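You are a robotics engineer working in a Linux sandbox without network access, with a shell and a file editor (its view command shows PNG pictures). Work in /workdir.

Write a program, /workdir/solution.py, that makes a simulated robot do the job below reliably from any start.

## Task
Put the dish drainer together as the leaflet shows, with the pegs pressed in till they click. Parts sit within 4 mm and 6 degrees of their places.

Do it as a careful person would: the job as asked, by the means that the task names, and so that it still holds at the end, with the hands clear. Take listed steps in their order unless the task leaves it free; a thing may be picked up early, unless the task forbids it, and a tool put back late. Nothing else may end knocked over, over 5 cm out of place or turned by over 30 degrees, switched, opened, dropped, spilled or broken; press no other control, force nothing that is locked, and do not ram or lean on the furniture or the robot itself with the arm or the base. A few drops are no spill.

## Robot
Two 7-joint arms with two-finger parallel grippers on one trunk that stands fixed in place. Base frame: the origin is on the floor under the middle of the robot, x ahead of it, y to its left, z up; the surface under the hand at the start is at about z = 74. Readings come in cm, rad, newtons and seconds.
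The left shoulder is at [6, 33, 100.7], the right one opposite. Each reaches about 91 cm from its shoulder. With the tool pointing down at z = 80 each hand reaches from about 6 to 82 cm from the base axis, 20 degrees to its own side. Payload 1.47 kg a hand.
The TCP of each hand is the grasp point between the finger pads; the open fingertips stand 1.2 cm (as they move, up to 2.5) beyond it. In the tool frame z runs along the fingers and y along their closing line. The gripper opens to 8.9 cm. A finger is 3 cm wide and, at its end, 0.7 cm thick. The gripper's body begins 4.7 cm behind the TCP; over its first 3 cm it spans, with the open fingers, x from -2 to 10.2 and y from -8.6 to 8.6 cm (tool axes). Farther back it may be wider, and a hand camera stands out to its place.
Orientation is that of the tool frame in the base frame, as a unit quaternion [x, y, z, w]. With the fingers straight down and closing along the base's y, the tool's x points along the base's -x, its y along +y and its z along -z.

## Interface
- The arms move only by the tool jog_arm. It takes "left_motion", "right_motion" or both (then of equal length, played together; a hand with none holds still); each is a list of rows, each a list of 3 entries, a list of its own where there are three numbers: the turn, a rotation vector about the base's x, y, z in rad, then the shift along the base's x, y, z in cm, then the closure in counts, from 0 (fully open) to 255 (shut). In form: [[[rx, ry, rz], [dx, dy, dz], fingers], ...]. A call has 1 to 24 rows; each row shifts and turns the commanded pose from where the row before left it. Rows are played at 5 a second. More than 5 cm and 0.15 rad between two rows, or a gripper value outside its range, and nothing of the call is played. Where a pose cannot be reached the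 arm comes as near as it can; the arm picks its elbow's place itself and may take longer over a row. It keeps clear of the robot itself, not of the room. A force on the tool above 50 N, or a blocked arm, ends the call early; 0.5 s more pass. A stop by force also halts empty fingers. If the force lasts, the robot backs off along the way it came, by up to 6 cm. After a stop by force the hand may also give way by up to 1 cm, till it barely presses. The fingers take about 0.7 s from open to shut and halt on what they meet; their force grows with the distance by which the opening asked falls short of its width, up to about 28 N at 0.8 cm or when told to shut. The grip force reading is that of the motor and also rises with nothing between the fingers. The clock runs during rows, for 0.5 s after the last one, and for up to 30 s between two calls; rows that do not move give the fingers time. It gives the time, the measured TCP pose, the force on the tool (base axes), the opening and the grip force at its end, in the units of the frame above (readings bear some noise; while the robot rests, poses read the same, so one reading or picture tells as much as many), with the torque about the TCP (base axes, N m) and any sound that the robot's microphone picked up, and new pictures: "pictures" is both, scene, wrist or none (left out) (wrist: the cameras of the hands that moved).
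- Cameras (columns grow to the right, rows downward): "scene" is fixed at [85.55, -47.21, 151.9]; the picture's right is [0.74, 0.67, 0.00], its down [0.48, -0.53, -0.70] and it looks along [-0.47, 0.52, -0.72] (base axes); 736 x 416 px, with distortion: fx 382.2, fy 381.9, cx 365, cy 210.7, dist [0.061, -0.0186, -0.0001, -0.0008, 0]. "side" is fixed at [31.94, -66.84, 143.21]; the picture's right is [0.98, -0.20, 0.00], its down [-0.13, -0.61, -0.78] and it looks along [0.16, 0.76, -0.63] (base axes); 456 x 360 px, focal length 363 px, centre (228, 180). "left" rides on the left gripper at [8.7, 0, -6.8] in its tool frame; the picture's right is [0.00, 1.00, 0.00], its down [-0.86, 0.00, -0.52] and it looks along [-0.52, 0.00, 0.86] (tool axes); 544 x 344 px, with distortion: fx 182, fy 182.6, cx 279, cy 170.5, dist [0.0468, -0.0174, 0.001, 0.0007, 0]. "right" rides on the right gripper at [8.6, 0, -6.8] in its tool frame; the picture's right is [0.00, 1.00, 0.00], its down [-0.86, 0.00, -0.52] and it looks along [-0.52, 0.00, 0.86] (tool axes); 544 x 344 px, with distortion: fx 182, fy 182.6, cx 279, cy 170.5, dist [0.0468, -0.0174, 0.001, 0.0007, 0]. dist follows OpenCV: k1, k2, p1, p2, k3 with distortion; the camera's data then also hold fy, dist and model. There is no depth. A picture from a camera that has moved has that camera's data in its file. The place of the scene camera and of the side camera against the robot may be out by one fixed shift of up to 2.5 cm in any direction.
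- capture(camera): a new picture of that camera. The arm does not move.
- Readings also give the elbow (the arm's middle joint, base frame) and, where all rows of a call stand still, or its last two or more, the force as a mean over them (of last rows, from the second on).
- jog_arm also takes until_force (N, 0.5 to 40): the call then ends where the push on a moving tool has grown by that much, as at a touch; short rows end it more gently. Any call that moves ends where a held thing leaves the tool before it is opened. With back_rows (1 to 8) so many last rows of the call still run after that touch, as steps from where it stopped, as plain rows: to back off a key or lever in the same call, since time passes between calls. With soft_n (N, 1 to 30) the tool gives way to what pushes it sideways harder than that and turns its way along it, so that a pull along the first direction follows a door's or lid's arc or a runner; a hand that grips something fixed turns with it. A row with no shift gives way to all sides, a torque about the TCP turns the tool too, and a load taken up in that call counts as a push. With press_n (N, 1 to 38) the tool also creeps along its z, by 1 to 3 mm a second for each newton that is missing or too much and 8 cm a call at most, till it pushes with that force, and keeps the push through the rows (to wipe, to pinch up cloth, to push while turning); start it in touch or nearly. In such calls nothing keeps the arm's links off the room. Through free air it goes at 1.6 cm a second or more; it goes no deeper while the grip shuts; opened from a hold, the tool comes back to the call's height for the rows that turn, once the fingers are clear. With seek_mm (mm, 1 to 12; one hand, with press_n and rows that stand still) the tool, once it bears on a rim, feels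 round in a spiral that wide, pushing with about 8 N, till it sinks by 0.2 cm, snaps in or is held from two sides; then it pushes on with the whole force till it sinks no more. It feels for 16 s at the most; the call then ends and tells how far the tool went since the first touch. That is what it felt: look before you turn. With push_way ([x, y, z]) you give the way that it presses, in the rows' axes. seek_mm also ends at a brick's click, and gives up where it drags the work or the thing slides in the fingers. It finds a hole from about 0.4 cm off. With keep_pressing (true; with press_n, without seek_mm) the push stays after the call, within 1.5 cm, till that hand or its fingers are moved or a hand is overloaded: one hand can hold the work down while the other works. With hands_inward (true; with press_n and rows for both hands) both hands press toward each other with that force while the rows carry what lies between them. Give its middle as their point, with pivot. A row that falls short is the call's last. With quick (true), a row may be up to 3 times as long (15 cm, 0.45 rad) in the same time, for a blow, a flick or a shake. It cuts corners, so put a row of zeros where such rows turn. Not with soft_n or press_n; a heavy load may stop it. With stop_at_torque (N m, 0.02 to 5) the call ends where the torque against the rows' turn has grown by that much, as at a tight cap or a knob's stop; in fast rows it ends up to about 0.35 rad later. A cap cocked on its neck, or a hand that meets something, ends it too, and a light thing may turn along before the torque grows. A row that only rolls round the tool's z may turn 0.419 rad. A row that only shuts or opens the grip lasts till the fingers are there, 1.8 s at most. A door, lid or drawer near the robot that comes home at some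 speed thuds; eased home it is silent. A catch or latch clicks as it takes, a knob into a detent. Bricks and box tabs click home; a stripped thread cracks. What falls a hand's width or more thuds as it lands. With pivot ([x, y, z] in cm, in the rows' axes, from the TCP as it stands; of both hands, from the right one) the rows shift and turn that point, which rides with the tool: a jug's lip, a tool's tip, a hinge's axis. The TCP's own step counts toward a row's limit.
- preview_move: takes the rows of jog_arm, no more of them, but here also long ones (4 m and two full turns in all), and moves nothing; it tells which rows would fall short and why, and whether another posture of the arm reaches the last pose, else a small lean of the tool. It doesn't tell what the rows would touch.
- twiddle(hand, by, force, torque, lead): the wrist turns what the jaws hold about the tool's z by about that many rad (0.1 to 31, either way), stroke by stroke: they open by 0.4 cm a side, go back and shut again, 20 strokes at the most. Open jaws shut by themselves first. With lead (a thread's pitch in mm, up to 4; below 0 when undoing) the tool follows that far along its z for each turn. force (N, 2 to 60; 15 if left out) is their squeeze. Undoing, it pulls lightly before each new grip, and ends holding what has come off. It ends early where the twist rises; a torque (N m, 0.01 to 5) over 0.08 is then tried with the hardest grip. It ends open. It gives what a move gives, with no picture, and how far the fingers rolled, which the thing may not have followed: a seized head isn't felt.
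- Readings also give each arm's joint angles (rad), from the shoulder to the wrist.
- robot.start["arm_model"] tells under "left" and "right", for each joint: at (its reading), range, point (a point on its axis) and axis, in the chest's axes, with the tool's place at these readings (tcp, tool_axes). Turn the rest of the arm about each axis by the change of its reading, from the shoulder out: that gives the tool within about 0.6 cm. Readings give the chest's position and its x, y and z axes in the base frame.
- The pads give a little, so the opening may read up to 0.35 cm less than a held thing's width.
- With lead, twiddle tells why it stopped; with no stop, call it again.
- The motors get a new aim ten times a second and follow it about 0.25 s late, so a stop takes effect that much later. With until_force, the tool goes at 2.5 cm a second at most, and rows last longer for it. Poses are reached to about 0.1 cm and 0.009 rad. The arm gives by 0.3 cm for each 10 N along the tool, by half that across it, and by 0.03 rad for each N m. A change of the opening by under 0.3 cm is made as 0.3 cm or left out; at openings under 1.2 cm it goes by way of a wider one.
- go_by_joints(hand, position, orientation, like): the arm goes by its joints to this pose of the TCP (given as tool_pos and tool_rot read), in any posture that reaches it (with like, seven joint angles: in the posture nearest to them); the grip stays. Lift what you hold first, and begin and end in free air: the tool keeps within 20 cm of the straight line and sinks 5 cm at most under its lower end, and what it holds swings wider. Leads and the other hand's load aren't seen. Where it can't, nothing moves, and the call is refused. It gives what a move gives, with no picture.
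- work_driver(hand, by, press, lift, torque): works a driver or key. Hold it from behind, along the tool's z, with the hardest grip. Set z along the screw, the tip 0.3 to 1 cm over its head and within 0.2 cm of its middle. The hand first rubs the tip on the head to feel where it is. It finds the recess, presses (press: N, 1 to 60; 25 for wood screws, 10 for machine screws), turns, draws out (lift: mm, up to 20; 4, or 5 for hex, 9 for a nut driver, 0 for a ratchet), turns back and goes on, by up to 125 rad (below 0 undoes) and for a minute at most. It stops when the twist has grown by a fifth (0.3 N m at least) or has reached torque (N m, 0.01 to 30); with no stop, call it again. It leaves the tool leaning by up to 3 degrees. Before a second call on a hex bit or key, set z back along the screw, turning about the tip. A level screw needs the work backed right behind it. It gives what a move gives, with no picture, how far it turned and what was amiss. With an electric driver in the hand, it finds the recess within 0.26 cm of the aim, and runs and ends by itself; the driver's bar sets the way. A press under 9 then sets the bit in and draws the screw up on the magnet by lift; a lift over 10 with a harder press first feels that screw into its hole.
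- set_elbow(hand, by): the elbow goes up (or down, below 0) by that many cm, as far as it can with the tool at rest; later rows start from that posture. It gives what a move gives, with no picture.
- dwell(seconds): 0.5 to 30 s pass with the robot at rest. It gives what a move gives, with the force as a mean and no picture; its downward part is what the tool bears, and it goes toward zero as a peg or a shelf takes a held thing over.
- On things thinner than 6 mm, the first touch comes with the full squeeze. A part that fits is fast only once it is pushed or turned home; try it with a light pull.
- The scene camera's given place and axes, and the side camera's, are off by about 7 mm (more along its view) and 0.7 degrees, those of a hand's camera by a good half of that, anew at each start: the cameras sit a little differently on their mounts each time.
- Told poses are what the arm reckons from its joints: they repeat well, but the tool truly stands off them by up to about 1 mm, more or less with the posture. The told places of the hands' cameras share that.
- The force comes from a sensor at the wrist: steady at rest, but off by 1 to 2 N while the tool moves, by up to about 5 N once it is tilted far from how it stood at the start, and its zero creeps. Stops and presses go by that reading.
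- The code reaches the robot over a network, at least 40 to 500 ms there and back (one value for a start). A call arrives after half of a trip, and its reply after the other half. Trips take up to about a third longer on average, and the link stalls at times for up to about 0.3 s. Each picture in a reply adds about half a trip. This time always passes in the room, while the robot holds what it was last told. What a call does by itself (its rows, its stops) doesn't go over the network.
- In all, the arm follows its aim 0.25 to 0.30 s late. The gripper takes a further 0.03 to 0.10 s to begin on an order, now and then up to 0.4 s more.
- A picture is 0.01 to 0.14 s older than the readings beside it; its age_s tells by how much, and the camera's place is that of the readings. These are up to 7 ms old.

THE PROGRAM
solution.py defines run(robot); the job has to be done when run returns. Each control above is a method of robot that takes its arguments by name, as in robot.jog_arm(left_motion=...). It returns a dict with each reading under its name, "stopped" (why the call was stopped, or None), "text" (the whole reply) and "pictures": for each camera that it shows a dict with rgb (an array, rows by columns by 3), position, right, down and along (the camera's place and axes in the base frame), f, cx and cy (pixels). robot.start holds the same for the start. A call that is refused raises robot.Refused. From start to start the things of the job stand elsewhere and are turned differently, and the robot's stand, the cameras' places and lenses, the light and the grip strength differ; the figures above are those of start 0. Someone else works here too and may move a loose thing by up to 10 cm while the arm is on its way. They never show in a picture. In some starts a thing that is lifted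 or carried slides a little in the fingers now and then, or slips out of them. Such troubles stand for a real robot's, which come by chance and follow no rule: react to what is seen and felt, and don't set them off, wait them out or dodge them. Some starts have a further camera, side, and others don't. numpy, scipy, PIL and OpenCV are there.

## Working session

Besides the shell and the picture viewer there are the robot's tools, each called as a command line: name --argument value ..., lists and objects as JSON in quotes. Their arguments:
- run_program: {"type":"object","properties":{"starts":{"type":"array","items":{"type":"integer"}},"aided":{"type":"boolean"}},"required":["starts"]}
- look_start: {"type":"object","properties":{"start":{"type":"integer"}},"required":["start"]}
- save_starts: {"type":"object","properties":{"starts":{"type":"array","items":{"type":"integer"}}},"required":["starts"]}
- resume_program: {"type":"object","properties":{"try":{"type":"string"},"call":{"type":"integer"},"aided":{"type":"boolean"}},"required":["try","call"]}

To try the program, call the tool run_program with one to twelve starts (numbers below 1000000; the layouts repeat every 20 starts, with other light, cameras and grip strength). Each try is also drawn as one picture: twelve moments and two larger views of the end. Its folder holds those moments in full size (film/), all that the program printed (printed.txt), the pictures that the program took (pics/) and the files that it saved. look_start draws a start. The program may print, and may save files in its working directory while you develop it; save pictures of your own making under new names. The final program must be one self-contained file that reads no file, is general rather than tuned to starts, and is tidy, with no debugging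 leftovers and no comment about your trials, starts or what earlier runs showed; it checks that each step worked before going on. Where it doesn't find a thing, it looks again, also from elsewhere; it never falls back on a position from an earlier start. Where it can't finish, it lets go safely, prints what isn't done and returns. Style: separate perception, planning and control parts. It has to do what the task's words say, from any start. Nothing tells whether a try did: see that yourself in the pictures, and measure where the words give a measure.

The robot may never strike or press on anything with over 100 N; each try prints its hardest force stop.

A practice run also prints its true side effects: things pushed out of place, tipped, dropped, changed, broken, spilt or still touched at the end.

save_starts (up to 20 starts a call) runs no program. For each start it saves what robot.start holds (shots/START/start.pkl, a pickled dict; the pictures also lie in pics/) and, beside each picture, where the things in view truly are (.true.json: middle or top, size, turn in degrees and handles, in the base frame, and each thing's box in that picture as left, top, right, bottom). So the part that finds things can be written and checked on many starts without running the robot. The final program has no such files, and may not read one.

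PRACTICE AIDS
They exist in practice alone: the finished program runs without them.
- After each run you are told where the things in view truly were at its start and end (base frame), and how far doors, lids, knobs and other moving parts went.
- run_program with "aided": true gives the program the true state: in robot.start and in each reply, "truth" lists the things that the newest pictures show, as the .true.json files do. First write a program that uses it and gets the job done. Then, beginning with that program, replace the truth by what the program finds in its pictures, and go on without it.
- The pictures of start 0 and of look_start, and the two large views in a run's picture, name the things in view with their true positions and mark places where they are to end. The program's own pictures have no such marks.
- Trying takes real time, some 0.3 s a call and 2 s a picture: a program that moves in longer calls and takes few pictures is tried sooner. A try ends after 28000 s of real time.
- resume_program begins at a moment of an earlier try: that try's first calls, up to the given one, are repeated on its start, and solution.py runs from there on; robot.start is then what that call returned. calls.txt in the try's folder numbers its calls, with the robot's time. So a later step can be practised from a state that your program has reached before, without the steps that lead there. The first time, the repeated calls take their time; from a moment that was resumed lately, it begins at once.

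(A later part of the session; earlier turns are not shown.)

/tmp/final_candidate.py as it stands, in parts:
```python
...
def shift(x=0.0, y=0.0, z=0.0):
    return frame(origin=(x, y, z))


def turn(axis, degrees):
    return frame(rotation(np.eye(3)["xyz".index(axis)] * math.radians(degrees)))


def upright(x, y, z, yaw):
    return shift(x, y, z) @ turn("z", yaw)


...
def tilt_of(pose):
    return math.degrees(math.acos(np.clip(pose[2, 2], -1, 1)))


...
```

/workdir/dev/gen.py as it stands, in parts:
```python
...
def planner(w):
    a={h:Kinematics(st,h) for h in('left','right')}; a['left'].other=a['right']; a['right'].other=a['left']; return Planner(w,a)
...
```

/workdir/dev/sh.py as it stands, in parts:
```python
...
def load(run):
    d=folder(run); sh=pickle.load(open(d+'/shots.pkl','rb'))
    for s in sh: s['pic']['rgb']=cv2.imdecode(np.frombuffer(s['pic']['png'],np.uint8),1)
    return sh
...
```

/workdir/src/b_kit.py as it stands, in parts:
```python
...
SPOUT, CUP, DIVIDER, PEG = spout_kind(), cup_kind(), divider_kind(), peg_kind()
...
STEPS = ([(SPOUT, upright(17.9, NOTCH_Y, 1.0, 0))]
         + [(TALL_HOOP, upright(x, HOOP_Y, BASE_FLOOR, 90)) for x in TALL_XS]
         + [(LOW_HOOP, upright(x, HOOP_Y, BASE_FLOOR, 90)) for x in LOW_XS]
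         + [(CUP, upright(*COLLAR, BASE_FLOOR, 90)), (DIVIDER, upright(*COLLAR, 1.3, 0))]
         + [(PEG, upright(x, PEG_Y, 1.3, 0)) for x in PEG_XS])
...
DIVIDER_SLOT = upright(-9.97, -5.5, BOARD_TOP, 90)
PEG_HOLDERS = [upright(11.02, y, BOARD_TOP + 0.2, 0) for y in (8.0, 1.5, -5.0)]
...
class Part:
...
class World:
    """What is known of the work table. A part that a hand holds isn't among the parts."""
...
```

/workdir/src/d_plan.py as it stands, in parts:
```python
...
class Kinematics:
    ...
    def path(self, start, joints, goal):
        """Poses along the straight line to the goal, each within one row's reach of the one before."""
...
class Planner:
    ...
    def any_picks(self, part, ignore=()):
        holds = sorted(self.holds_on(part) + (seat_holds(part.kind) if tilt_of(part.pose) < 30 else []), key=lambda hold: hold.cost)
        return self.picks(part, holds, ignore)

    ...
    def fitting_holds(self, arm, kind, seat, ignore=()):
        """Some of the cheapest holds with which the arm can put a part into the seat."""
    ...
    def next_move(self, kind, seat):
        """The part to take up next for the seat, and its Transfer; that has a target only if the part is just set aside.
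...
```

View /workdir/runs/041_start51/film.png

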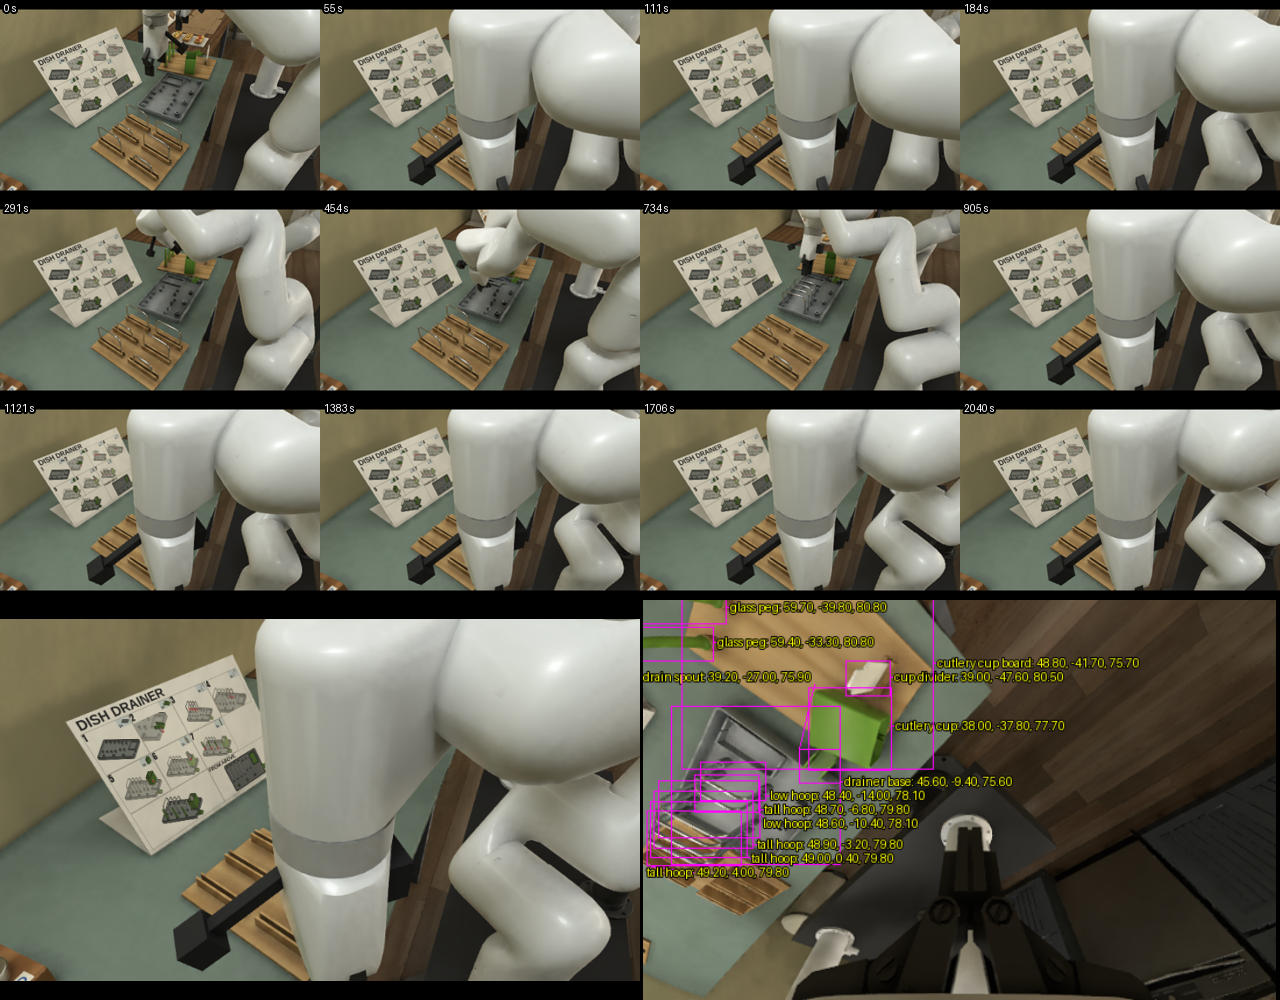

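```bash
cd /workdir; sed -n 274,335p src/f_job.py; cat dev/hooks.py | head -120
```

```text
        if fit.share < 0.6 or fit.matched * fit.share < 6:
            raise Trouble(f"the {kind.name} can't be made out in the {giver.hand} hand")
        giver.hold = replace(giver.hold, tool_in_part=inv(fit.pose) @ giver.pose)
        return fit.pose

    def standing(self, part, views):
        """A fitted part's pose if the views show it in its seat, else None."""
        kind, world = part.kind, self.world
        views = [view.without(world.lookalikes(kind, [part])) for view in views] if kind in HOOPS else views
        above = {PEG: 1.7, DIVIDER: 8.3, SPOUT: -1}.get(kind, 2.0)
        lean = 0.03 if kind in (*HOOPS, SPOUT) else 0.01
        guesses = [part.pose @ shift(z=1) @ turn("x", angle) @ shift(z=-1) for angle in ((0, 4, -4) if kind in HOOPS and len(views) > 2 else (0,))]
        fits = [fit_part(views, kind, guess, shift(z=1), (lean, lean, 0.01, 0.1, 0.1, 0.15), (0.6, 0.3, 0.2), world.obstacles([part]), above)
                for guess in guesses]
        fit = max(fits, key=lambda fit: fit.matched)
        dbg_part(' stands ' + kind.name, part, fit)  #DBG
        limits = {CUP: (0.3, 0.3, 0.32), DIVIDER: (0.5, 0.22, 0.4)}.get(kind, (0.5, 0.5, 0.4))
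        offset = (carry(inv(part.pose) @ fit.pose, kind.middle) - kind.middle) / limits
        return fit.pose if fit.share > 0.55 and fit.matched > 15 and norm(offset[:2]) < 1 and offset[2] < 1 else None

    def confirm(self, arm, part, views):
        """A fitted part's pose as the views show it, or else a look from all round. If it isn't in its seat, it counts as lost."""
        pose = self.standing(part, views)
        if pose is None:
            tag('again')  #DBG
            pose = self.standing(part, self.around(arm, [part.centre], 20, 4, (20, 40)))
        if pose is None:
            self.world.parts.remove(part)
            raise Slip(f"the {part.kind.name} isn't in its seat", part.centre)
        return pose

    def inspect_drainer(self):
        """Checks that all the fitted parts are still in their seats. Returns (part, its pose as seen) for each."""
        world = self.world
        arm = self.nearest(world.base[:3, 3])
        tag('end')  #DBG
        views = self.around(arm, carry(world.base, [(7, 0, 5), (-5, 0, 5)]), 26, 6, (20, 40))
        self.measure_base(arm, views)
        return [(part, self.confirm(self.nearest(part.centre), part, views)) for part in world.seated()]


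class Job:
    """Fits the parts one by one, checking each, and looks again when something goes wrong."""
    MOST_SETBACKS, MOST_ACTIONS = 8, 80     # for one step
    INNER_PECKS = ring(0.15, 0, 8)[[0, 4, 2, 6, 1, 5, 3, 7], :2]
    OUTER_PECKS = ring(0.28, 0, 8)[:, :2]

    def __init__(self, robot):
        self.link = Link(robot)
        self.arms = {hand: Arm(self.link, hand) for hand in ("left", "right")}
        self.world = World()
        self.planner = Planner(self.world, self.arms)
        self.lookout = Lookout(self.world, self.arms)
        self.surveyed = False

    def run(self):
        world, planner = self.world, self.planner
        actions, fewest, finished = 0, len(STEPS), False
        while not finished and actions < self.MOST_ACTIONS and planner.setbacks < self.MOST_SETBACKS:
            actions += 1
            try:
                self.catch_up()
import pickle,traceback,io
np.set_printoptions(precision=2,suppress=True,linewidth=220)
D=dict(tag='',step='',shots=[],truth=[],all={},calls=0,t=0,log=[],echo=False,early=[])
def dbg(*a):
    s=' '.join(str(round(float(x),3) if isinstance(x,(float,np.floating)) else x) for x in a); D['log'].append(s)
    if D['echo']: print(s)
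def tag(t): D['tag']=t
def dbg_call(link,control,arguments):
    D['calls']+=1; r=link.readings; D['t']=r['time']
    for h in ('left','right'):
        if r[h+'_elbow'][2]<112 and (h+'_motion' in arguments or arguments.get('hand')==h): dbg('  ELBOW',D['calls'],D['tag'],control,h,r[h+'_elbow'],r[h+'_joint angles'])
    for h in ('left','right'):
        j=r[h+'_joint angles']; fl=bool(max(abs(j[2]),abs(j[4]))>1.8)
        if fl!=D.get('fl'+h,False): D['fl'+h]=fl; dbg('  FLIP',fl,D['calls'],D['tag'],control,h,r[h+'_tool_pos'],D.get('j'+h),j)
        D['j'+h]=j
    if r.get('heard'): dbg('  HEARD',r['heard'],'call',D['calls'],D['tag'])
    if r['stopped'] and 'as much as was asked' not in r['stopped']: dbg('  STOP',D['calls'],D['tag'],r['stopped'][:230],r['left_opening'],r['right_opening'],r['left_tool_pos'],r['right_tool_pos'])
def snap():
    w=D.get('world')
    return w and dict(base=w.base,hoop_board=w.hoop_board,cup_board=w.cup_board,leaflet=w.leaflet,parts=[(p.kind.name,p.pose,p.seat,p.in_holder) for p in w.parts])
def dbg_shot(arm,p):
    D['calls']+=1; q={k:v for k,v in p.items() if k!='rgb'}; q['png']=cv2.imencode('.png',p['rgb'])[1].tobytes()
    D['shots'].append(dict(tag=D['step']+D['tag'],hand=arm.hand,pic=q,truth=D['truth'],tool=arm.pose,opening=arm.opening,held=arm.held if arm.load else None,kind=arm.load and arm.load.name,call=D['calls'],world=snap(),mount=arm.camera.mount.copy(),tab=arm.camera.table.copy(),drop=D.get('drop')))
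    if D['tag'] in('over','calib','board','rebase','search'): D['early'].extend(D['truth'])
    for t in D['truth']:
        if t['name'] not in KN or t['name'] in('cutlery cup','drain spout'):
            o=D['all'].get(t['name']); c=np.array(t.get('centre') or t.get('top') or [0,0,0])
            if o is not None and norm(o[0]-c)>0.8 and not (arm.load and KN.get(t['name'],[0])[0] is arm.load) and not o[1]: dbg('  MOVED',t['name'],o[0],c,t.get('yaw'),t.get('tilt'),D['step']+D['tag'],'call',D['calls'])
            D['all'][t['name']]=(c,bool(arm.load and KN.get(t['name'],[0])[0] is arm.load))
def true_of(kind,pose):
    c=[t for t in D['truth'] if t['name'] in KN and KN[t['name']][0] is kind]; mid=carry(pose,kind.middle)
    return min(c,key=lambda t:norm(np.array(t['centre'])-mid)) if c else None
def brief(kind,pose):
    t=true_of(kind,pose)
    if t is None: return 'T-'
    d=np.array(t['centre'])-carry(pose,kind.middle); per=360 if kind is SPOUT else 180
    return f"T d={(d@pose[:3,:3]).round(2)} yaw={0 if kind is PEG else (t['yaw']+KN[t['name']][1]-yaw_of(pose)+per/2)%per-per/2:.1f} tilt={t.get('tilt')}/{tilt_of(pose):.1f}"+(' BAD' if norm(d)>0.35 else '')
def dbg_base(pose):
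    for t in D['truth']:
        if t['name']=='drainer base': return f"T d={((np.array(t['centre'][:2])-pose[:2,3])@pose[:2,:2]).round(2)} yaw={(t['yaw']-yaw_of(pose)+180)%360-180:.1f}"
    return ''
def dbg_world(w):
    D['world']=w
    D['truth']=D['early'][::-1]; D['early']=[]; dbg('WORLD t',D['t'],len(w.parts),'base',dbg_base(w.base))
    for p in w.parts:
        if p.seat is None: dbg('  ',p.kind.name,p.pose[:3,3],brief(p.kind,p.pose))
    if D['truth'] and w.leaflet is not None:
        t=world_from(D['truth']).leaflet; dbg('   leaflet',None if t is None else (inv(t)@w.leaflet)[:2,3])
def dbg_part(s,part,fit): dbg(s,D['tag'],fit.matched,fit.sought,carry(inv(part.pose)@fit.pose,part.kind.middle)-part.kind.middle,brief(part.kind,fit.pose))
def dbg_fits(held,k,*fits):
    D['fits']=' '.join(f"| {f.matched}/{f.sought} {carry(inv(held)@f.pose,k.middle)-k.middle} {np.degrees(rotvec(inv(held)@f.pose))[:2].round(1)}" for f in fits)
def dbg_hand(giver,plan):
    dbg('== hand over to',plan.arm.hand,f"cost {plan.cost:.1f} fitting {plan.hold.fitting} w {plan.hold.width} at {plan.hold.point} leans {180-tilt_of(plan.target@giver.hold.tool_in_part):.0f} {180-tilt_of(plan.target@plan.hold.tool_in_part):.0f} call {D['calls']}")
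def dbg_held(arm,fit):
    dbg(' held',D['tag'],round(arm.opening,2),'prior',brief(arm.load,arm.pose@arm.held),D.pop('fits',f'{fit.matched}/{fit.sought}'),'->',brief(arm.load,arm.pose@fit.pose))
def dbg_step(job,part,plan):
    D['step']=f"{len(job.world.seated())}{part.kind.name[:3]}_"
    dbg('==',D['step'],plan.arm.hand,f"cost {plan.cost:.1f} lean {180-tilt_of(part.pose@plan.hold.tool_in_part):.0f} w {plan.hold.width} at {plan.hold.point} fitting {plan.hold.fitting} aside {plan.target is not None} t {D['t']} call {D['calls']}")
def dbg_in(arm,target,what):
    dbg(' in',np.array(what),(inv(target)@arm.pose@arm.held)[:3,3],'call',D['calls'])
def dbg_trouble(job,trouble): dbg('TROUBLE',D['step']+D['tag'],trouble,'call',D['calls']); D['step']+='R'
class Spy:
    def __init__(s,r): s.r=r; s.start=r.start; s.Refused=r.Refused
    def __getattr__(s,n): return getattr(s.r,n)
    def capture(s,**k):
        r=s.r.capture(**k); D['truth']=r.get('truth') or []; return r
_run=run
def run(robot):
    try: _run(Spy(robot))
    except Exception: dbg(traceback.format_exc()); raise
    finally:
        dbg('END t',D['t'],'calls',D['calls'],'pics',len(D['shots']))
        pickle.dump(D['shots'],open('shots.pkl','wb')); open('log.txt','w').write('\n'.join(D['log'])+'\n')
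```

```bash
cd /workdir/dev; export OMP_NUM_THREADS=1; cat > k1.py <<'E'
from gen import *
def world51(flip):
    w=World(unknown=0); w.base=upright(45.6,-9.4,74,-93); w.cup_board=upright(48.8,-41.7,74,2); w.hoop_board=upright(48,25,74,0); w.leaflet=upright(66,-8,74,0)
    for k,seat in STEPS[:7]: w.parts.append(Part(k,w.base@seat,seat))
    w.parts+=[Part(PEG,w.cup_board@s,in_holder=True) for s in PEG_HOLDERS]+[Part(DIVIDER,w.cup_board@DIVIDER_SLOT,in_holder=True)]
    pose=upright(38,-37.8,77.7,flip)@turn('x',90)@shift(*-CUP.middle)
    p=Part(CUP,pose); w.parts.append(p); return w,p
if __name__=='__main__':
  for flip in (1,91,181,271):
    w,p=world51(flip); P=planner(w); seat=STEPS[7][1]
    print('flip',flip,'mouth dir',p.pose[:3,2], 'divider',w.parts[-2].centre)
    for sb in (0,3):
        P.setbacks=sb; t=time.time()
        picks=list(P.any_picks(p)); print(' sb',sb,'picks',len(picks),[(k.arm.side,k.hold.width,round(180-tilt_of(p.pose@k.hold.tool_in_part))) for k in picks[:8]])
        print('  fitting',[len(P.fitting_holds(a,CUP,seat,[p])) for a in P.arms.values()])
        m=P.next_move(CUP,seat); print('  move',m and (m[0].kind.name,m[1].cost,m[1].hold.width,m[1].target is not None),time.time()-t)
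E
python3 k1.py; ls ../runs/041_start51/pics | sort -n | tail -60 | grep png | tr '\n' ' '
```

```text
flip 1 mouth dir [ 0. -1.  0.] divider [ 39.  -47.5  80.5]
 sb 0 picks 0 []
  fitting [24, 24]
  move None 17.157883405685425
 sb 3 picks 0 []
  fitting [24, 24]
  move None 17.286789178848267
flip 91 mouth dir [1. 0. 0.] divider [ 39.  -47.5  80.5]
 sb 0 picks 0 []
  fitting [24, 24]
  move None 17.326183319091797
 sb 3 picks 0 []
  fitting [24, 24]
  move None 17.416890859603882
flip 181 mouth dir [-0.  1.  0.] divider [ 39.  -47.5  80.5]
 sb 0 picks 1 [(1.0, 0.28, 57)]
  fitting [24, 24]
  move ('cup', np.float64(12.147924632312808), 0.28, False) 10.997432470321655
 sb 3 picks 2 [(1.0, 0.28, 57), (-1.0, 0.28, 57)]
  fitting [24, 24]
  move ('cup', np.float64(14.774180924222037), 0.28, False) 12.71962285041809
flip 271 mouth dir [-1. -0.  0.] divider [ 39.  -47.5  80.5]
 sb 0 picks 0 []
  fitting [24, 24]
  move None 15.239806175231934
 sb 3 picks 0 []
  fitting [24, 24]
  move None 14.71610403060913
1188_left.png 1193_left.png 1197_right.png 1200_right.png 1204_right.png 1207_right.png 1210_right.png 1213_right.png 1216_right.png 1220_right.png 1224_right.png 1228_right.png 1232_right.png 1238_left.png 1241_left.png 1243_left.png 1245_left.png 1247_left.png 1255_right.png 1257_right.png 1259_right.png 1261_right.png 1263_right.png 1265_right.png 1267_right.png 1269_right.png 1271_right.png 1273_right.png 1275_right.png 1277_right.png 
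```

```bash
cd /workdir/runs/041_start51/pics; python3 -c "
import cv2,numpy as np
n=[1255,1257,1259,1261,1263,1265,1267,1269,1271,1273,1275,1277]
im=[cv2.imread(f'{k}_right.png') for k in n]
cv2.imwrite('/tmp/m.png',np.vstack([np.hstack(im[i:i+3]) for i in range(0,12,3)]))"
```

```text
(no output)
```

View /tmp/m.png

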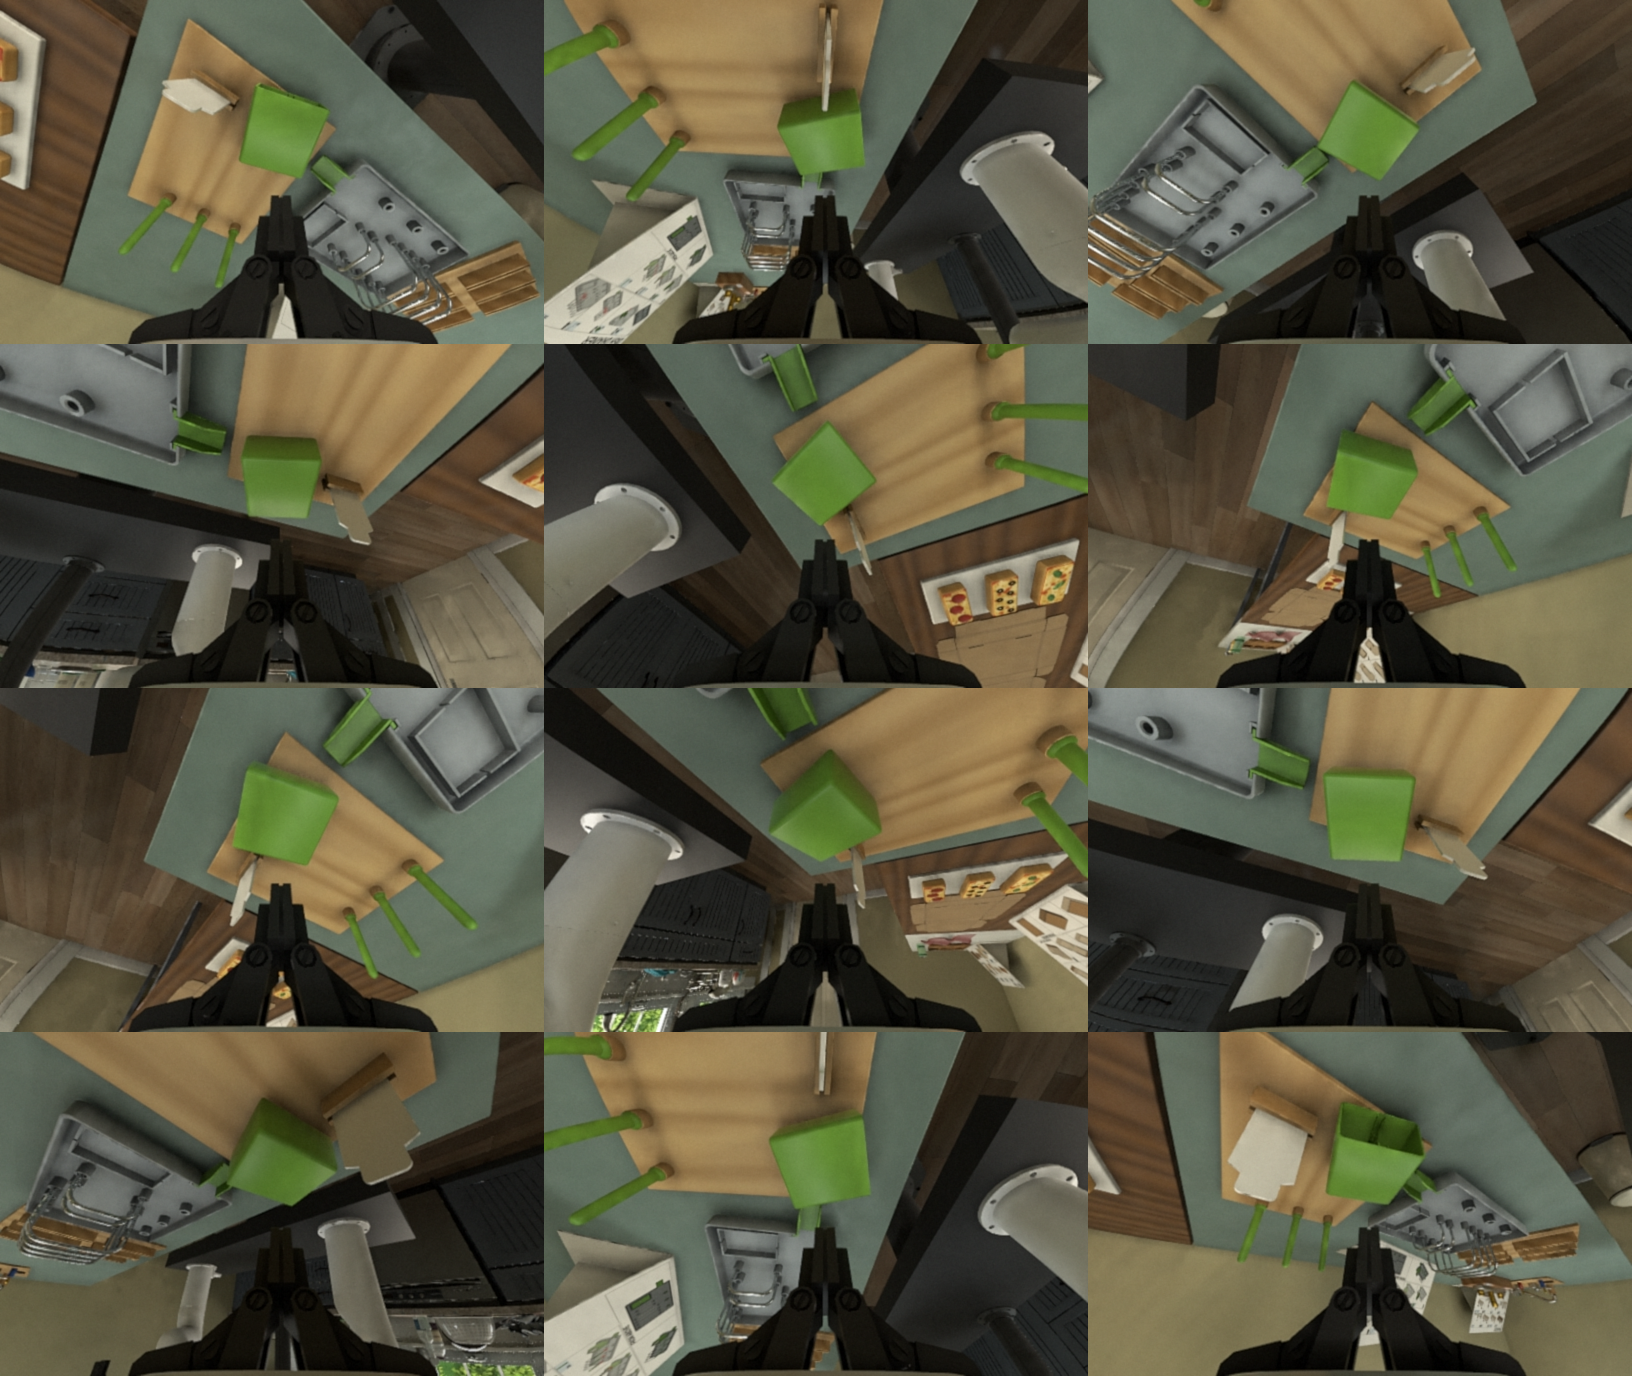

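```bash
cd /workdir; cat runs/041_start57/printed.txt | cut -c1-200; cat src/e_control.py; cat dev/mkres.py dev/exp7.py | cut -c1-400
```

```text
Searching, as the tall hoop slipped out of the fingers.
Looking again, as the fingers missed the tall hoop.
Searching, as the tall hoop slipped out of the fingers.
Looking again, as the fingers missed the tall hoop.
Looking again, as the hand met something on its way to the tall hoop.
Looking again, as the hand met something on its way to the tall hoop.
Looking again, as the hand met something on its way to the tall hoop.
Looking again, as the fingers missed the tall hoop.
Looking again, as the fingers missed the tall hoop.
Looking again, as the hand met something on its way to the tall hoop.
Not fitted: tall hoop, tall hoop, tall hoop, tall hoop, low hoop, low hoop, cup, divider, peg, peg, peg

# ========================================================================================= control

ROWS_PER_CALL = 24
ROWS_PER_LEG = 12           # of a way through the air; the elbow is checked after each leg
SHUT = 255
GRIP_TOLERANCE = 0.22       # between the opening and the width of what is held


class Trouble(Exception):
    """A step didn't work out; the text says how."""


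class Refusal(Trouble):
    """The robot wouldn't make a move."""


class Slip(Trouble):
    """A part has got away, near a known place."""

    def __init__(self, text, place):
        super().__init__(text)
        self.place = place


class Link:
    """The robot and its latest readings."""

    def __init__(self, robot):
        self.robot, self.readings, self.arms = robot, robot.start, []

    def call(self, control, **arguments):
        """Returns why the call was stopped, or None."""
        try:
            self.readings = getattr(self.robot, control)(**arguments)
        except self.robot.Refused as refusal:
            raise Refusal(f"the robot refused a move: {refusal}")
        dbg_call(self, control, arguments)  #DBG
        for arm in self.arms:
            if arm.load and arm.opening < arm.hold.width - GRIP_TOLERANCE:
                lost, arm.load = arm.load, None
                raise Slip(f"the {lost.name} slipped out of the fingers", carry(arm.pose @ arm.held, lost.middle))
        return self.readings["stopped"]


class Arm(Kinematics):
    """One arm with its gripper and its camera."""

    def __init__(self, link, hand):
        super().__init__(link.robot.start, hand)
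        self.link, self.hand = link, hand
        self.camera = Camera()
        self.closure = 0
        self.load, self.hold = None, None       # the Kind of part that the hand holds, and its Hold
        self.parked = False
        link.arms.append(self)

    def reading(self, name):
        return np.array(self.link.readings[f"{self.hand}_{name}"], float)

    @property
    def other(self):
        return next(arm for arm in self.link.arms if arm is not self)

    @property
    def pose(self):
        return frame(Rotation.from_quat(self.reading("tool_rot")).as_matrix(), self.reading("tool_pos"))

    @property
    def joints(self):
        return self.reading("joint angles")

    @property
    def opening(self):
        return float(self.reading("opening"))

    @property
    def held(self):
        """The load's pose in the tool frame."""
        return inv(self.hold.tool_in_part)

    @property
    def body(self):
        return hand_body(self.opening, self.load, self.load and self.held)

    def jog(self, steps, **options):
        """Plays (turn, shift) steps. Returns why they were stopped, or None."""
        rows = [[np.asarray(swing, float).tolist(), np.asarray(step, float).tolist(), self.closure] for swing, step in steps]
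        for first in range(0, len(rows), ROWS_PER_CALL):
            stopped = self.link.call("jog_arm", **{f"{self.hand}_motion": rows[first:first + ROWS_PER_CALL]}, **options)
            if stopped:
                return stopped
        return None

    def follow(self, poses, **options):
        poses = straight(self.pose, poses[0]) + poses[1:] if poses else poses
        return self.jog([(rotvec(b @ inv(a)), b[:3, 3] - a[:3, 3]) for a, b in zip([self.pose] + poses, poses)], **options)

    def slide(self, vector, step=4.5, **options):
        """Shifts the tool without turning it."""
        count = max(1, math.ceil(norm(vector) / step))
        return self.jog([(np.zeros(3), np.asarray(vector) / count)] * count, **options)

    def wait(self, rows=1, **options):
        return self.jog([(np.zeros(3), np.zeros(3))] * rows, **options)

    def raise_elbow(self, terrain):
        """The arm lets its elbow sink sideways as the tool tilts; this brings it up again, away from the things on the table."""
        if abs(self.joints[2]) > 0.5 and terrain.lift(self.pose, self.body) == 0:
            self.link.call("set_elbow", hand=self.hand, by=30)

    def untwist(self, terrain):
        """The shoulder and the wrist can slip into mirrored postures, close to their limits; this brings them out."""
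        shoulder, wrist = abs(self.joints[2]) > 1.8, self.joints[5] < -0.5
        if not shoulder and not wrist:
            return
        joints = self.upper_arm_upright(self.pose[:3, 3])
        pose = self.forward(joints)[0]
        if wrist:
            self.follow([terrain.cruise(self, self.pose, self.body)])
            self.slide((pose - self.pose)[:3, 3])
        else:
            self.travel(pose @ turn("z", 60), terrain)      # a tool that is already there isn't moved by its joints
        dbg('  UNTWIST', self.hand, self.joints, gap(self.pose, pose))  #DBG
        with contextlib.suppress(Refusal):
            self.link.call("go_by_joints", hand=self.hand, position=pose[:3, 3].tolist(),
                           orientation=Rotation.from_matrix(pose[:3, :3]).as_quat().tolist(), like=joints.tolist())
        dbg('  UNTWISTED', self.joints)  #DBG

    def travel(self, goal, terrain):
        """Goes to the goal over the terrain, feeling its way on the last stretch down. True if it got there."""
        body, self.parked = self.body, False
        for _ in range(3):
            self.raise_elbow(terrain)
            poses = route(self, terrain, self.pose, self.joints, goal, body)
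            for first in range(0, len(poses), ROWS_PER_LEG):
                leg = poses[first:first + ROWS_PER_LEG]
                if self.follow(leg) or gap(self.pose, leg[-1]) > 3:
                    break
                self.raise_elbow(terrain)
            above = self.pose
            if norm((above - goal)[:2, 3]) > 3 or angle_between(above, goal) > 8:
                sidestep = np.array([3, 5 * self.side, 1])      # away from the trunk and from the other arm
                if terrain.lift(shift(*sidestep) @ self.pose, body) == 0:
                    self.slide(sidestep)
                continue
            if gap(above, goal) > 0.3 and self.follow(straight(above, goal, 1.5), until_force=6):
                self.follow(straight(self.pose, above))
                raise Trouble(f"the {self.hand} hand met something on its way down")
            if gap(self.pose, goal) < 0.4 and angle_between(self.pose, goal) < 1.5:
                return True
        dbg('  short', self.hand, goal[:3, 3], self.pose[:3, 3], angle_between(self.pose, goal), self.joints)  #DBG
        return False

    def settle(self, goal, point=(0, 0, 0), tolerance=0.035):
        """Brings a point of the tool frame exactly over where it is at the goal. False if something is in the way."""
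        for _ in range(3):
            if angle_between(self.pose, goal) < 0.45 and gap(self.pose, goal) < 1.0:
                break
            if self.follow(straight(self.pose, goal, 0.8), until_force=5):
                return False
        for _ in range(6):
            error = carry(goal, point) - carry(self.pose, point)
            if norm(error[:2]) < tolerance:
                break
            if self.slide(error + (0.15 * UP if norm(error) < 0.13 else 0), until_force=5):
                return False
        return True

    def feel_down(self, depth, force=3.0, step=0.2):
        """Sinks by `depth`, or till the tool meets something. True if it met something."""
        return self.slide(-depth * UP, step, until_force=force) is not None

    def seek(self):
        """Feels round on a rim for the way in."""
        self.wait(2, press_n=9, seek_mm=5, push_way=(-UP).tolist())

    def open_to(self, opening):
        self.load = None
        self.closure = int(np.clip(round(SHUT * (1 - opening / FULL_OPENING)), 0, SHUT))
        self.wait()

    def grip(self, kind, hold, opening):
        """Shuts the fingers on a part; if they don't meet it as they should, they go back to `opening`."""
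        self.open_to(0)
        dbg(' grip', self.opening, self.reading('gripper_force'), self.reading('contact_force'))  #DBG
        if abs(self.opening - hold.width) > GRIP_TOLERANCE:
            self.open_to(opening)
            raise Trouble(f"the fingers missed the {kind.name}")
        self.load, self.hold = kind, hold

    def back_off(self, distance):
        self.slide(-distance * self.pose[:3, 2], 1.5)

    def look(self):
        picture = self.link.robot.capture(camera=self.hand)["pictures"][self.hand]
        dbg_shot(self, picture)  #DBG
        return View(picture, self.pose, self.opening, self.camera)

import sys,pickle,base64
RUN,CALL=sys.argv[1:3]
shots=[s for s in pickle.load(open(f'/workdir/runs/{RUN}/shots.pkl','rb')) if s['call']<=int(CALL)]
def L(x):
    if hasattr(x,'tolist'): return ('A',x.tolist())
    if isinstance(x,dict): return {k:L(v) for k,v in x.items()}
    if isinstance(x,(list,tuple)): return [L(v) for v in x]
    return x
st=L(dict(world=shots[-1]['world'],cams={h:[(s['mount'],s['tab']) for s in shots if s['hand']==h][-1] for h in('left','right')}))
open('/workdir/dev/exp7.py','w').write(f'''
def _resumed(robot):
    def U(x):
        if isinstance(x,tuple): return np.array(x[1])
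        if isinstance(x,dict): return {{k:U(v) for k,v in x.items()}}
        if isinstance(x,list): return [U(v) for v in x]
        return x
    st=U({st!r})
    job=Job(robot); K={{k.name:k for k,_ in STEPS}}
    d=st['world']; d['parts']=[Part(K[n],p,seat,h) for n,p,seat,h in d['parts']]
    for k,v in d.items(): setattr(job.world,k,v)
    job.world.unknown=0; job.surveyed=True; D['world']=job.world
    for h,arm in job.arms.items():
        arm.camera=Camera(*st['cams'][h],True)
        arm.closure=int(np.clip(round(SHUT*(1-arm.opening/FULL_OPENING)),0,SHUT))
    job.run()
run=_resumed
''')

def _resumed(robot):
    def U(x):
        if isinstance(x,tuple): return np.array(x[1])
        if isinstance(x,dict): return {k:U(v) for k,v in x.items()}
        if isinstance(x,list): return [U(v) for v in x]
        return x
    st=U({'world': {'base': ('A', [[0.9634868000200738, 0.2677558331522927, 0.0, 60.229818220833614], [-0.2677558331522927, 0.9634868000200738, 0.0, 1.8256213505526373], [0.0, 0.0, 1.0, 74.0], [0.0, 0.0, 0.0, 1.0]]), 'hoop_board': ('A', [[0.999993081176142, 0.0037198924508247033, 0.0, 64.32219429709006], [-0.0037198924508247033, 0.999993081176142, 0.0, 34.60956617840045], [0.0, 0.0, 1.0, 74.0], [0
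    job=Job(robot); K={k.name:k for k,_ in STEPS}
    d=st['world']; d['parts']=[Part(K[n],p,seat,h) for n,p,seat,h in d['parts']]
    for k,v in d.items(): setattr(job.world,k,v)
    job.world.unknown=0; job.surveyed=True; D['world']=job.world
    for h,arm in job.arms.items():
        arm.camera=Camera(*st['cams'][h],True)
        arm.closure=int(np.clip(round(SHUT*(1-arm.opening/FULL_OPENING)),0,SHUT))
    job.run()
run=_resumed
```

View /workdir/runs/041_start57/film.png

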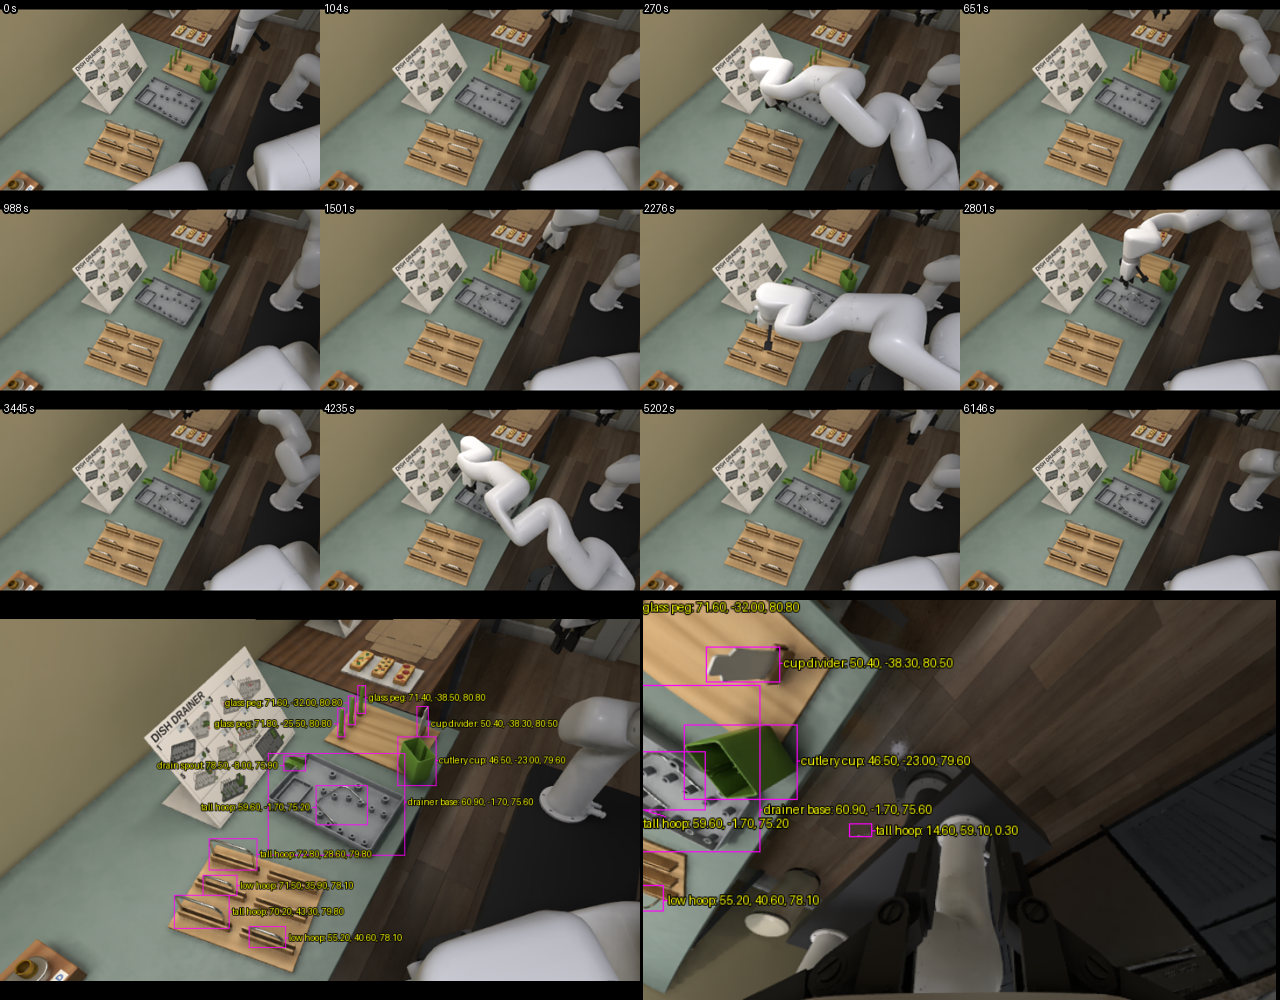

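```bash
cd /workdir/runs/041_start57; head -3 calls.txt; awk '{print $4,$5,$6,$7,$8}' calls.txt | sort | uniq -c | sort -rn | head; ls pics | head -4; cat pics/$(ls pics | grep json | tail -1); ls pics | grep -c true
```

```text
1 3.3 s jog_arm
2 6.4 s jog_arm
3 8.6 s jog_arm
   1843 jog_arm    
   1240 capture    
    513 set_elbow    
000_left.json
000_left.png
000_right.json
000_right.png
{"position": [50.93, -23.4, 100.34], "right": [-0.6643, -0.7474, 0.0035], "down": [-0.4934, 0.4419, 0.7492], "along": [-0.5616, 0.496, -0.6623], "f": 182.0, "cx": 279.0, "cy": 170.5, "fy": 182.6, "dist": [0.0468, -0.0174, 0.001, 0.0007, 0], "model": "radial", "age_s": 0.047}0
```

```bash
cd /workdir/runs/041_start57; cat > /tmp/l.py <<'E'
import glob,json,numpy as np,os
fs=sorted(glob.glob('pics/*.json'),key=lambda f:int(os.path.basename(f).split('_')[0]))
cap=[l.split() for l in open('calls.txt') if 'capture' in l]
fs=[f for f in fs if not f.startswith('pics/000_')]
print(len(fs),len(cap))
for f,c in zip(fs,cap):
    j=json.load(open(f)); r,d,a=[np.array(j[k]) for k in('right','down','along')]
    x=-0.857*d-0.515*a; z=-0.515*d+0.857*a
    tcp=np.array(j['position'])-8.65*x+6.8*z
    if tcp[2]<86.5 and np.degrees(np.arccos(-z[2]))<60 and (tcp[2]<80.5 or tcp[1]>20): print(f,c[0],c[1],tcp.round(1),'lean',round(np.degrees(np.arccos(-z[2]))),'y',r.round(2))
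E
python3 /tmp/l.py
```

```text
1240 1240
pics/148_right.json 120 217.2 [ 61.9 -31.8  77.8] lean 20 y [-0.99 -0.17 -0.  ]
pics/187_left.json 155 278.5 [58.1 25.6 85. ] lean 20 y [ 0.16 -0.93 -0.34]
pics/844_left.json 783 1314.2 [56.8 33.1 85. ] lean 20 y [ 0.17 -0.93 -0.34]
pics/1219_left.json 1150 1971.6 [62.9 -5.8 77.7] lean 1 y [-0.91  0.42 -0.  ]
pics/2012_right.json 1933 3286.9 [ 61.2 -63.1  80.3] lean 3 y [-1.    0.   -0.04]
pics/2776_right.json 2691 4592.6 [ 67.3 -72.7  80.1] lean 12 y [-0.68 -0.73 -0.03]
pics/3278_right.json 3190 5425.7 [63.4  2.7 78.3] lean 30 y [ 0.39  0.92 -0.03]
```

```bash
cd /workdir/runs/041_start57; sed -i 's/if tcp\[2\]<86.5.*: print/if tcp[2]<84 or (tcp[2]<86.5 and tcp[1]>20): print/' /tmp/l.py; python3 /tmp/l.py | head -70
```

```text
1240 1240
pics/148_right.json 120 217.2 [ 61.9 -31.8  77.8] lean 20 y [-0.99 -0.17 -0.  ]
pics/151_right.json 123 221.6 [ 61.9 -31.8  81.4] lean 20 y [-0.99 -0.17 -0.  ]
pics/160_right.json 131 239.7 [78.9 -8.1 81.8] lean 18 y [-0.05 -1.   -0.  ]
pics/175_right.json 144 257.4 [78.9 -8.  82.7] lean 17 y [-0.05 -1.    0.  ]
pics/187_left.json 155 278.5 [58.1 25.6 85. ] lean 20 y [ 0.16 -0.93 -0.34]
pics/844_left.json 783 1314.2 [56.8 33.1 85. ] lean 20 y [ 0.17 -0.93 -0.34]
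pics/1217_left.json 1148 1968.8 [62.9 -5.7 81.6] lean 1 y [-0.91  0.42 -0.  ]
pics/1219_left.json 1150 1971.6 [62.9 -5.8 77.7] lean 1 y [-0.91  0.42 -0.  ]
pics/1630_left.json 1556 2647.1 [60.9  3.7 81.7] lean 16 y [-0.37 -0.93  0.02]
pics/2012_right.json 1933 3286.9 [ 61.2 -63.1  80.3] lean 3 y [-1.    0.   -0.04]
pics/2421_left.json 2339 3979.9 [59.8  4.2 81.4] lean 2 y [-0.38 -0.93  0.02]
pics/2776_right.json 2691 4592.6 [ 67.3 -72.7  80.1] lean 12 y [-0.68 -0.73 -0.03]
pics/3275_right.json 3187 5421.6 [61.5  3.6 82.2] lean 29 y [ 0.38  0.93 -0.03]
pics/3278_right.json 3190 5425.7 [63.4  2.7 78.3] lean 30 y [ 0.39  0.92 -0.03]
pics/3681_left.json 3590 6133.2 [56.1 -6.  81.9] lean 15 y [-0.37 -0.93  0.02]
```

```bash
cd /workdir/runs/041_start57/pics; python3 -c "
import cv2,numpy as np
n='1217_left 1219_left 1630_left 2012_right 2421_left 2776_right 3275_right 3278_right 3681_left'.split()
im=[cv2.imread(f'{k}.png') for k in n]
cv2.imwrite('/tmp/m.png',np.vstack([np.hstack(im[i:i+3]) for i in range(0,9,3)]))"; awk '$1>=150 && $1<=185' ../calls.txt | tr '\n' ';'
```

```text
150 272.6 s jog_arm;151 273.9 s set_elbow;152 275.1 s jog_arm;153 275.3 s capture;154 278.2 s jog_arm;155 278.5 s capture;156 279.7 s jog_arm;157 280.6 s jog_arm;158 281.6 s jog_arm;159 282.6 s jog_arm;160 283.6 s jog_arm;161 284.5 s jog_arm;162 285.9 s jog_arm;163 287.7 s jog_arm;164 287.9 s capture;165 290.4 s jog_arm;166 293.6 s jog_arm;167 295.8 s jog_arm;168 296.1 s capture;169 298.8 s jog_arm;170 299.0 s capture;171 301.4 s jog_arm;172 301.6 s capture;173 304.3 s jog_arm;174 304.6 s capture;175 307.1 s jog_arm;176 308.2 s set_elbow;177 308.4 s capture;178 309.6 s set_elbow;179 312.2 s jog_arm;180 313.3 s set_elbow;181 313.5 s capture;182 317.4 s set_elbow;183 318.6 s jog_arm;184 319.7 s set_elbow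;185 319.9 s capture;
```

View /tmp/m.png

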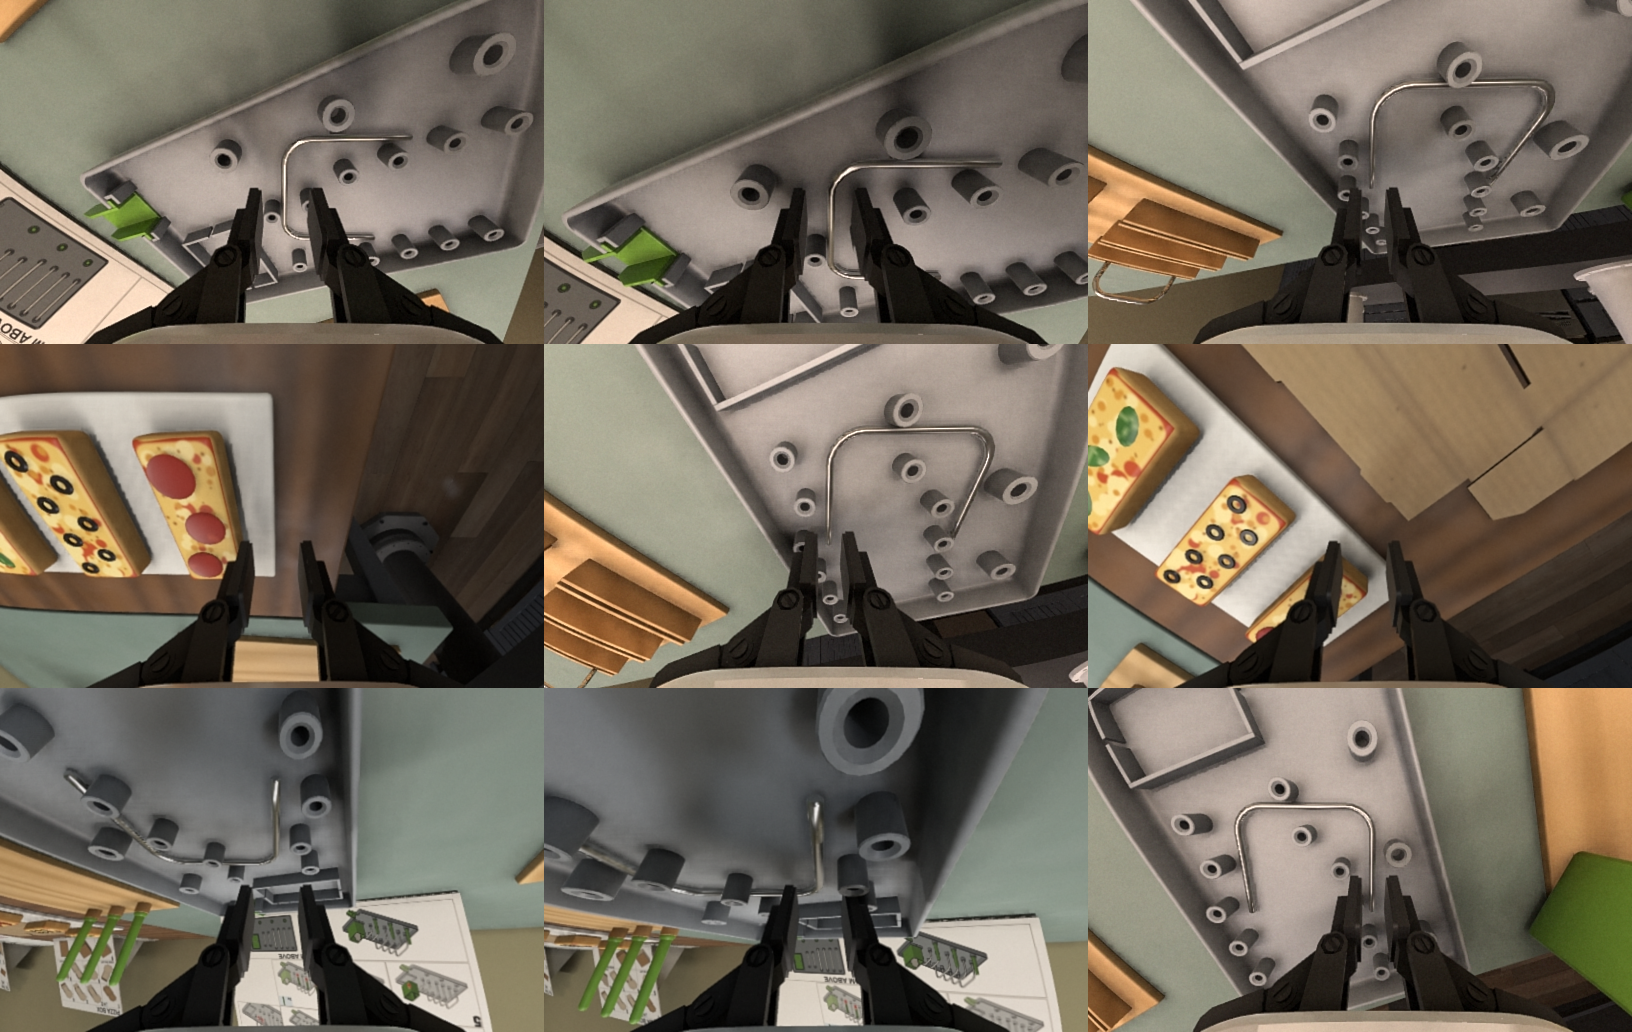

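```bash
cd /workdir/runs/041_start57/pics; ls | grep png | sort -n | awk -F_ '$1>=185 && $1<=260' | tr '\n' ' '; python3 -c "
import cv2,numpy as np,glob
fs=sorted([f for f in glob.glob('*.png') if 187<=int(f.split('_')[0])<=240],key=lambda f:int(f.split('_')[0]))[:12]
im=[cv2.putText(cv2.imread(f),f,(5,20),0,.6,(0,255,255),2) for f in fs]
cv2.imwrite('/tmp/m.png',np.vstack([np.hstack(im[i:i+3]) for i in range(0,12,3)]))"
```

```text
185_left.png 187_left.png 197_left.png 201_left.png 203_left.png 206_left.png 208_left.png 211_left.png 215_left.png 220_left.png 224_left.png 226_left.png 228_left.png 230_left.png 234_left.png 238_left.png 241_left.png 243_left.png 247_left.png 250_left.png 253_left.png 255_left.png 258_left.png 260_left.png 
```

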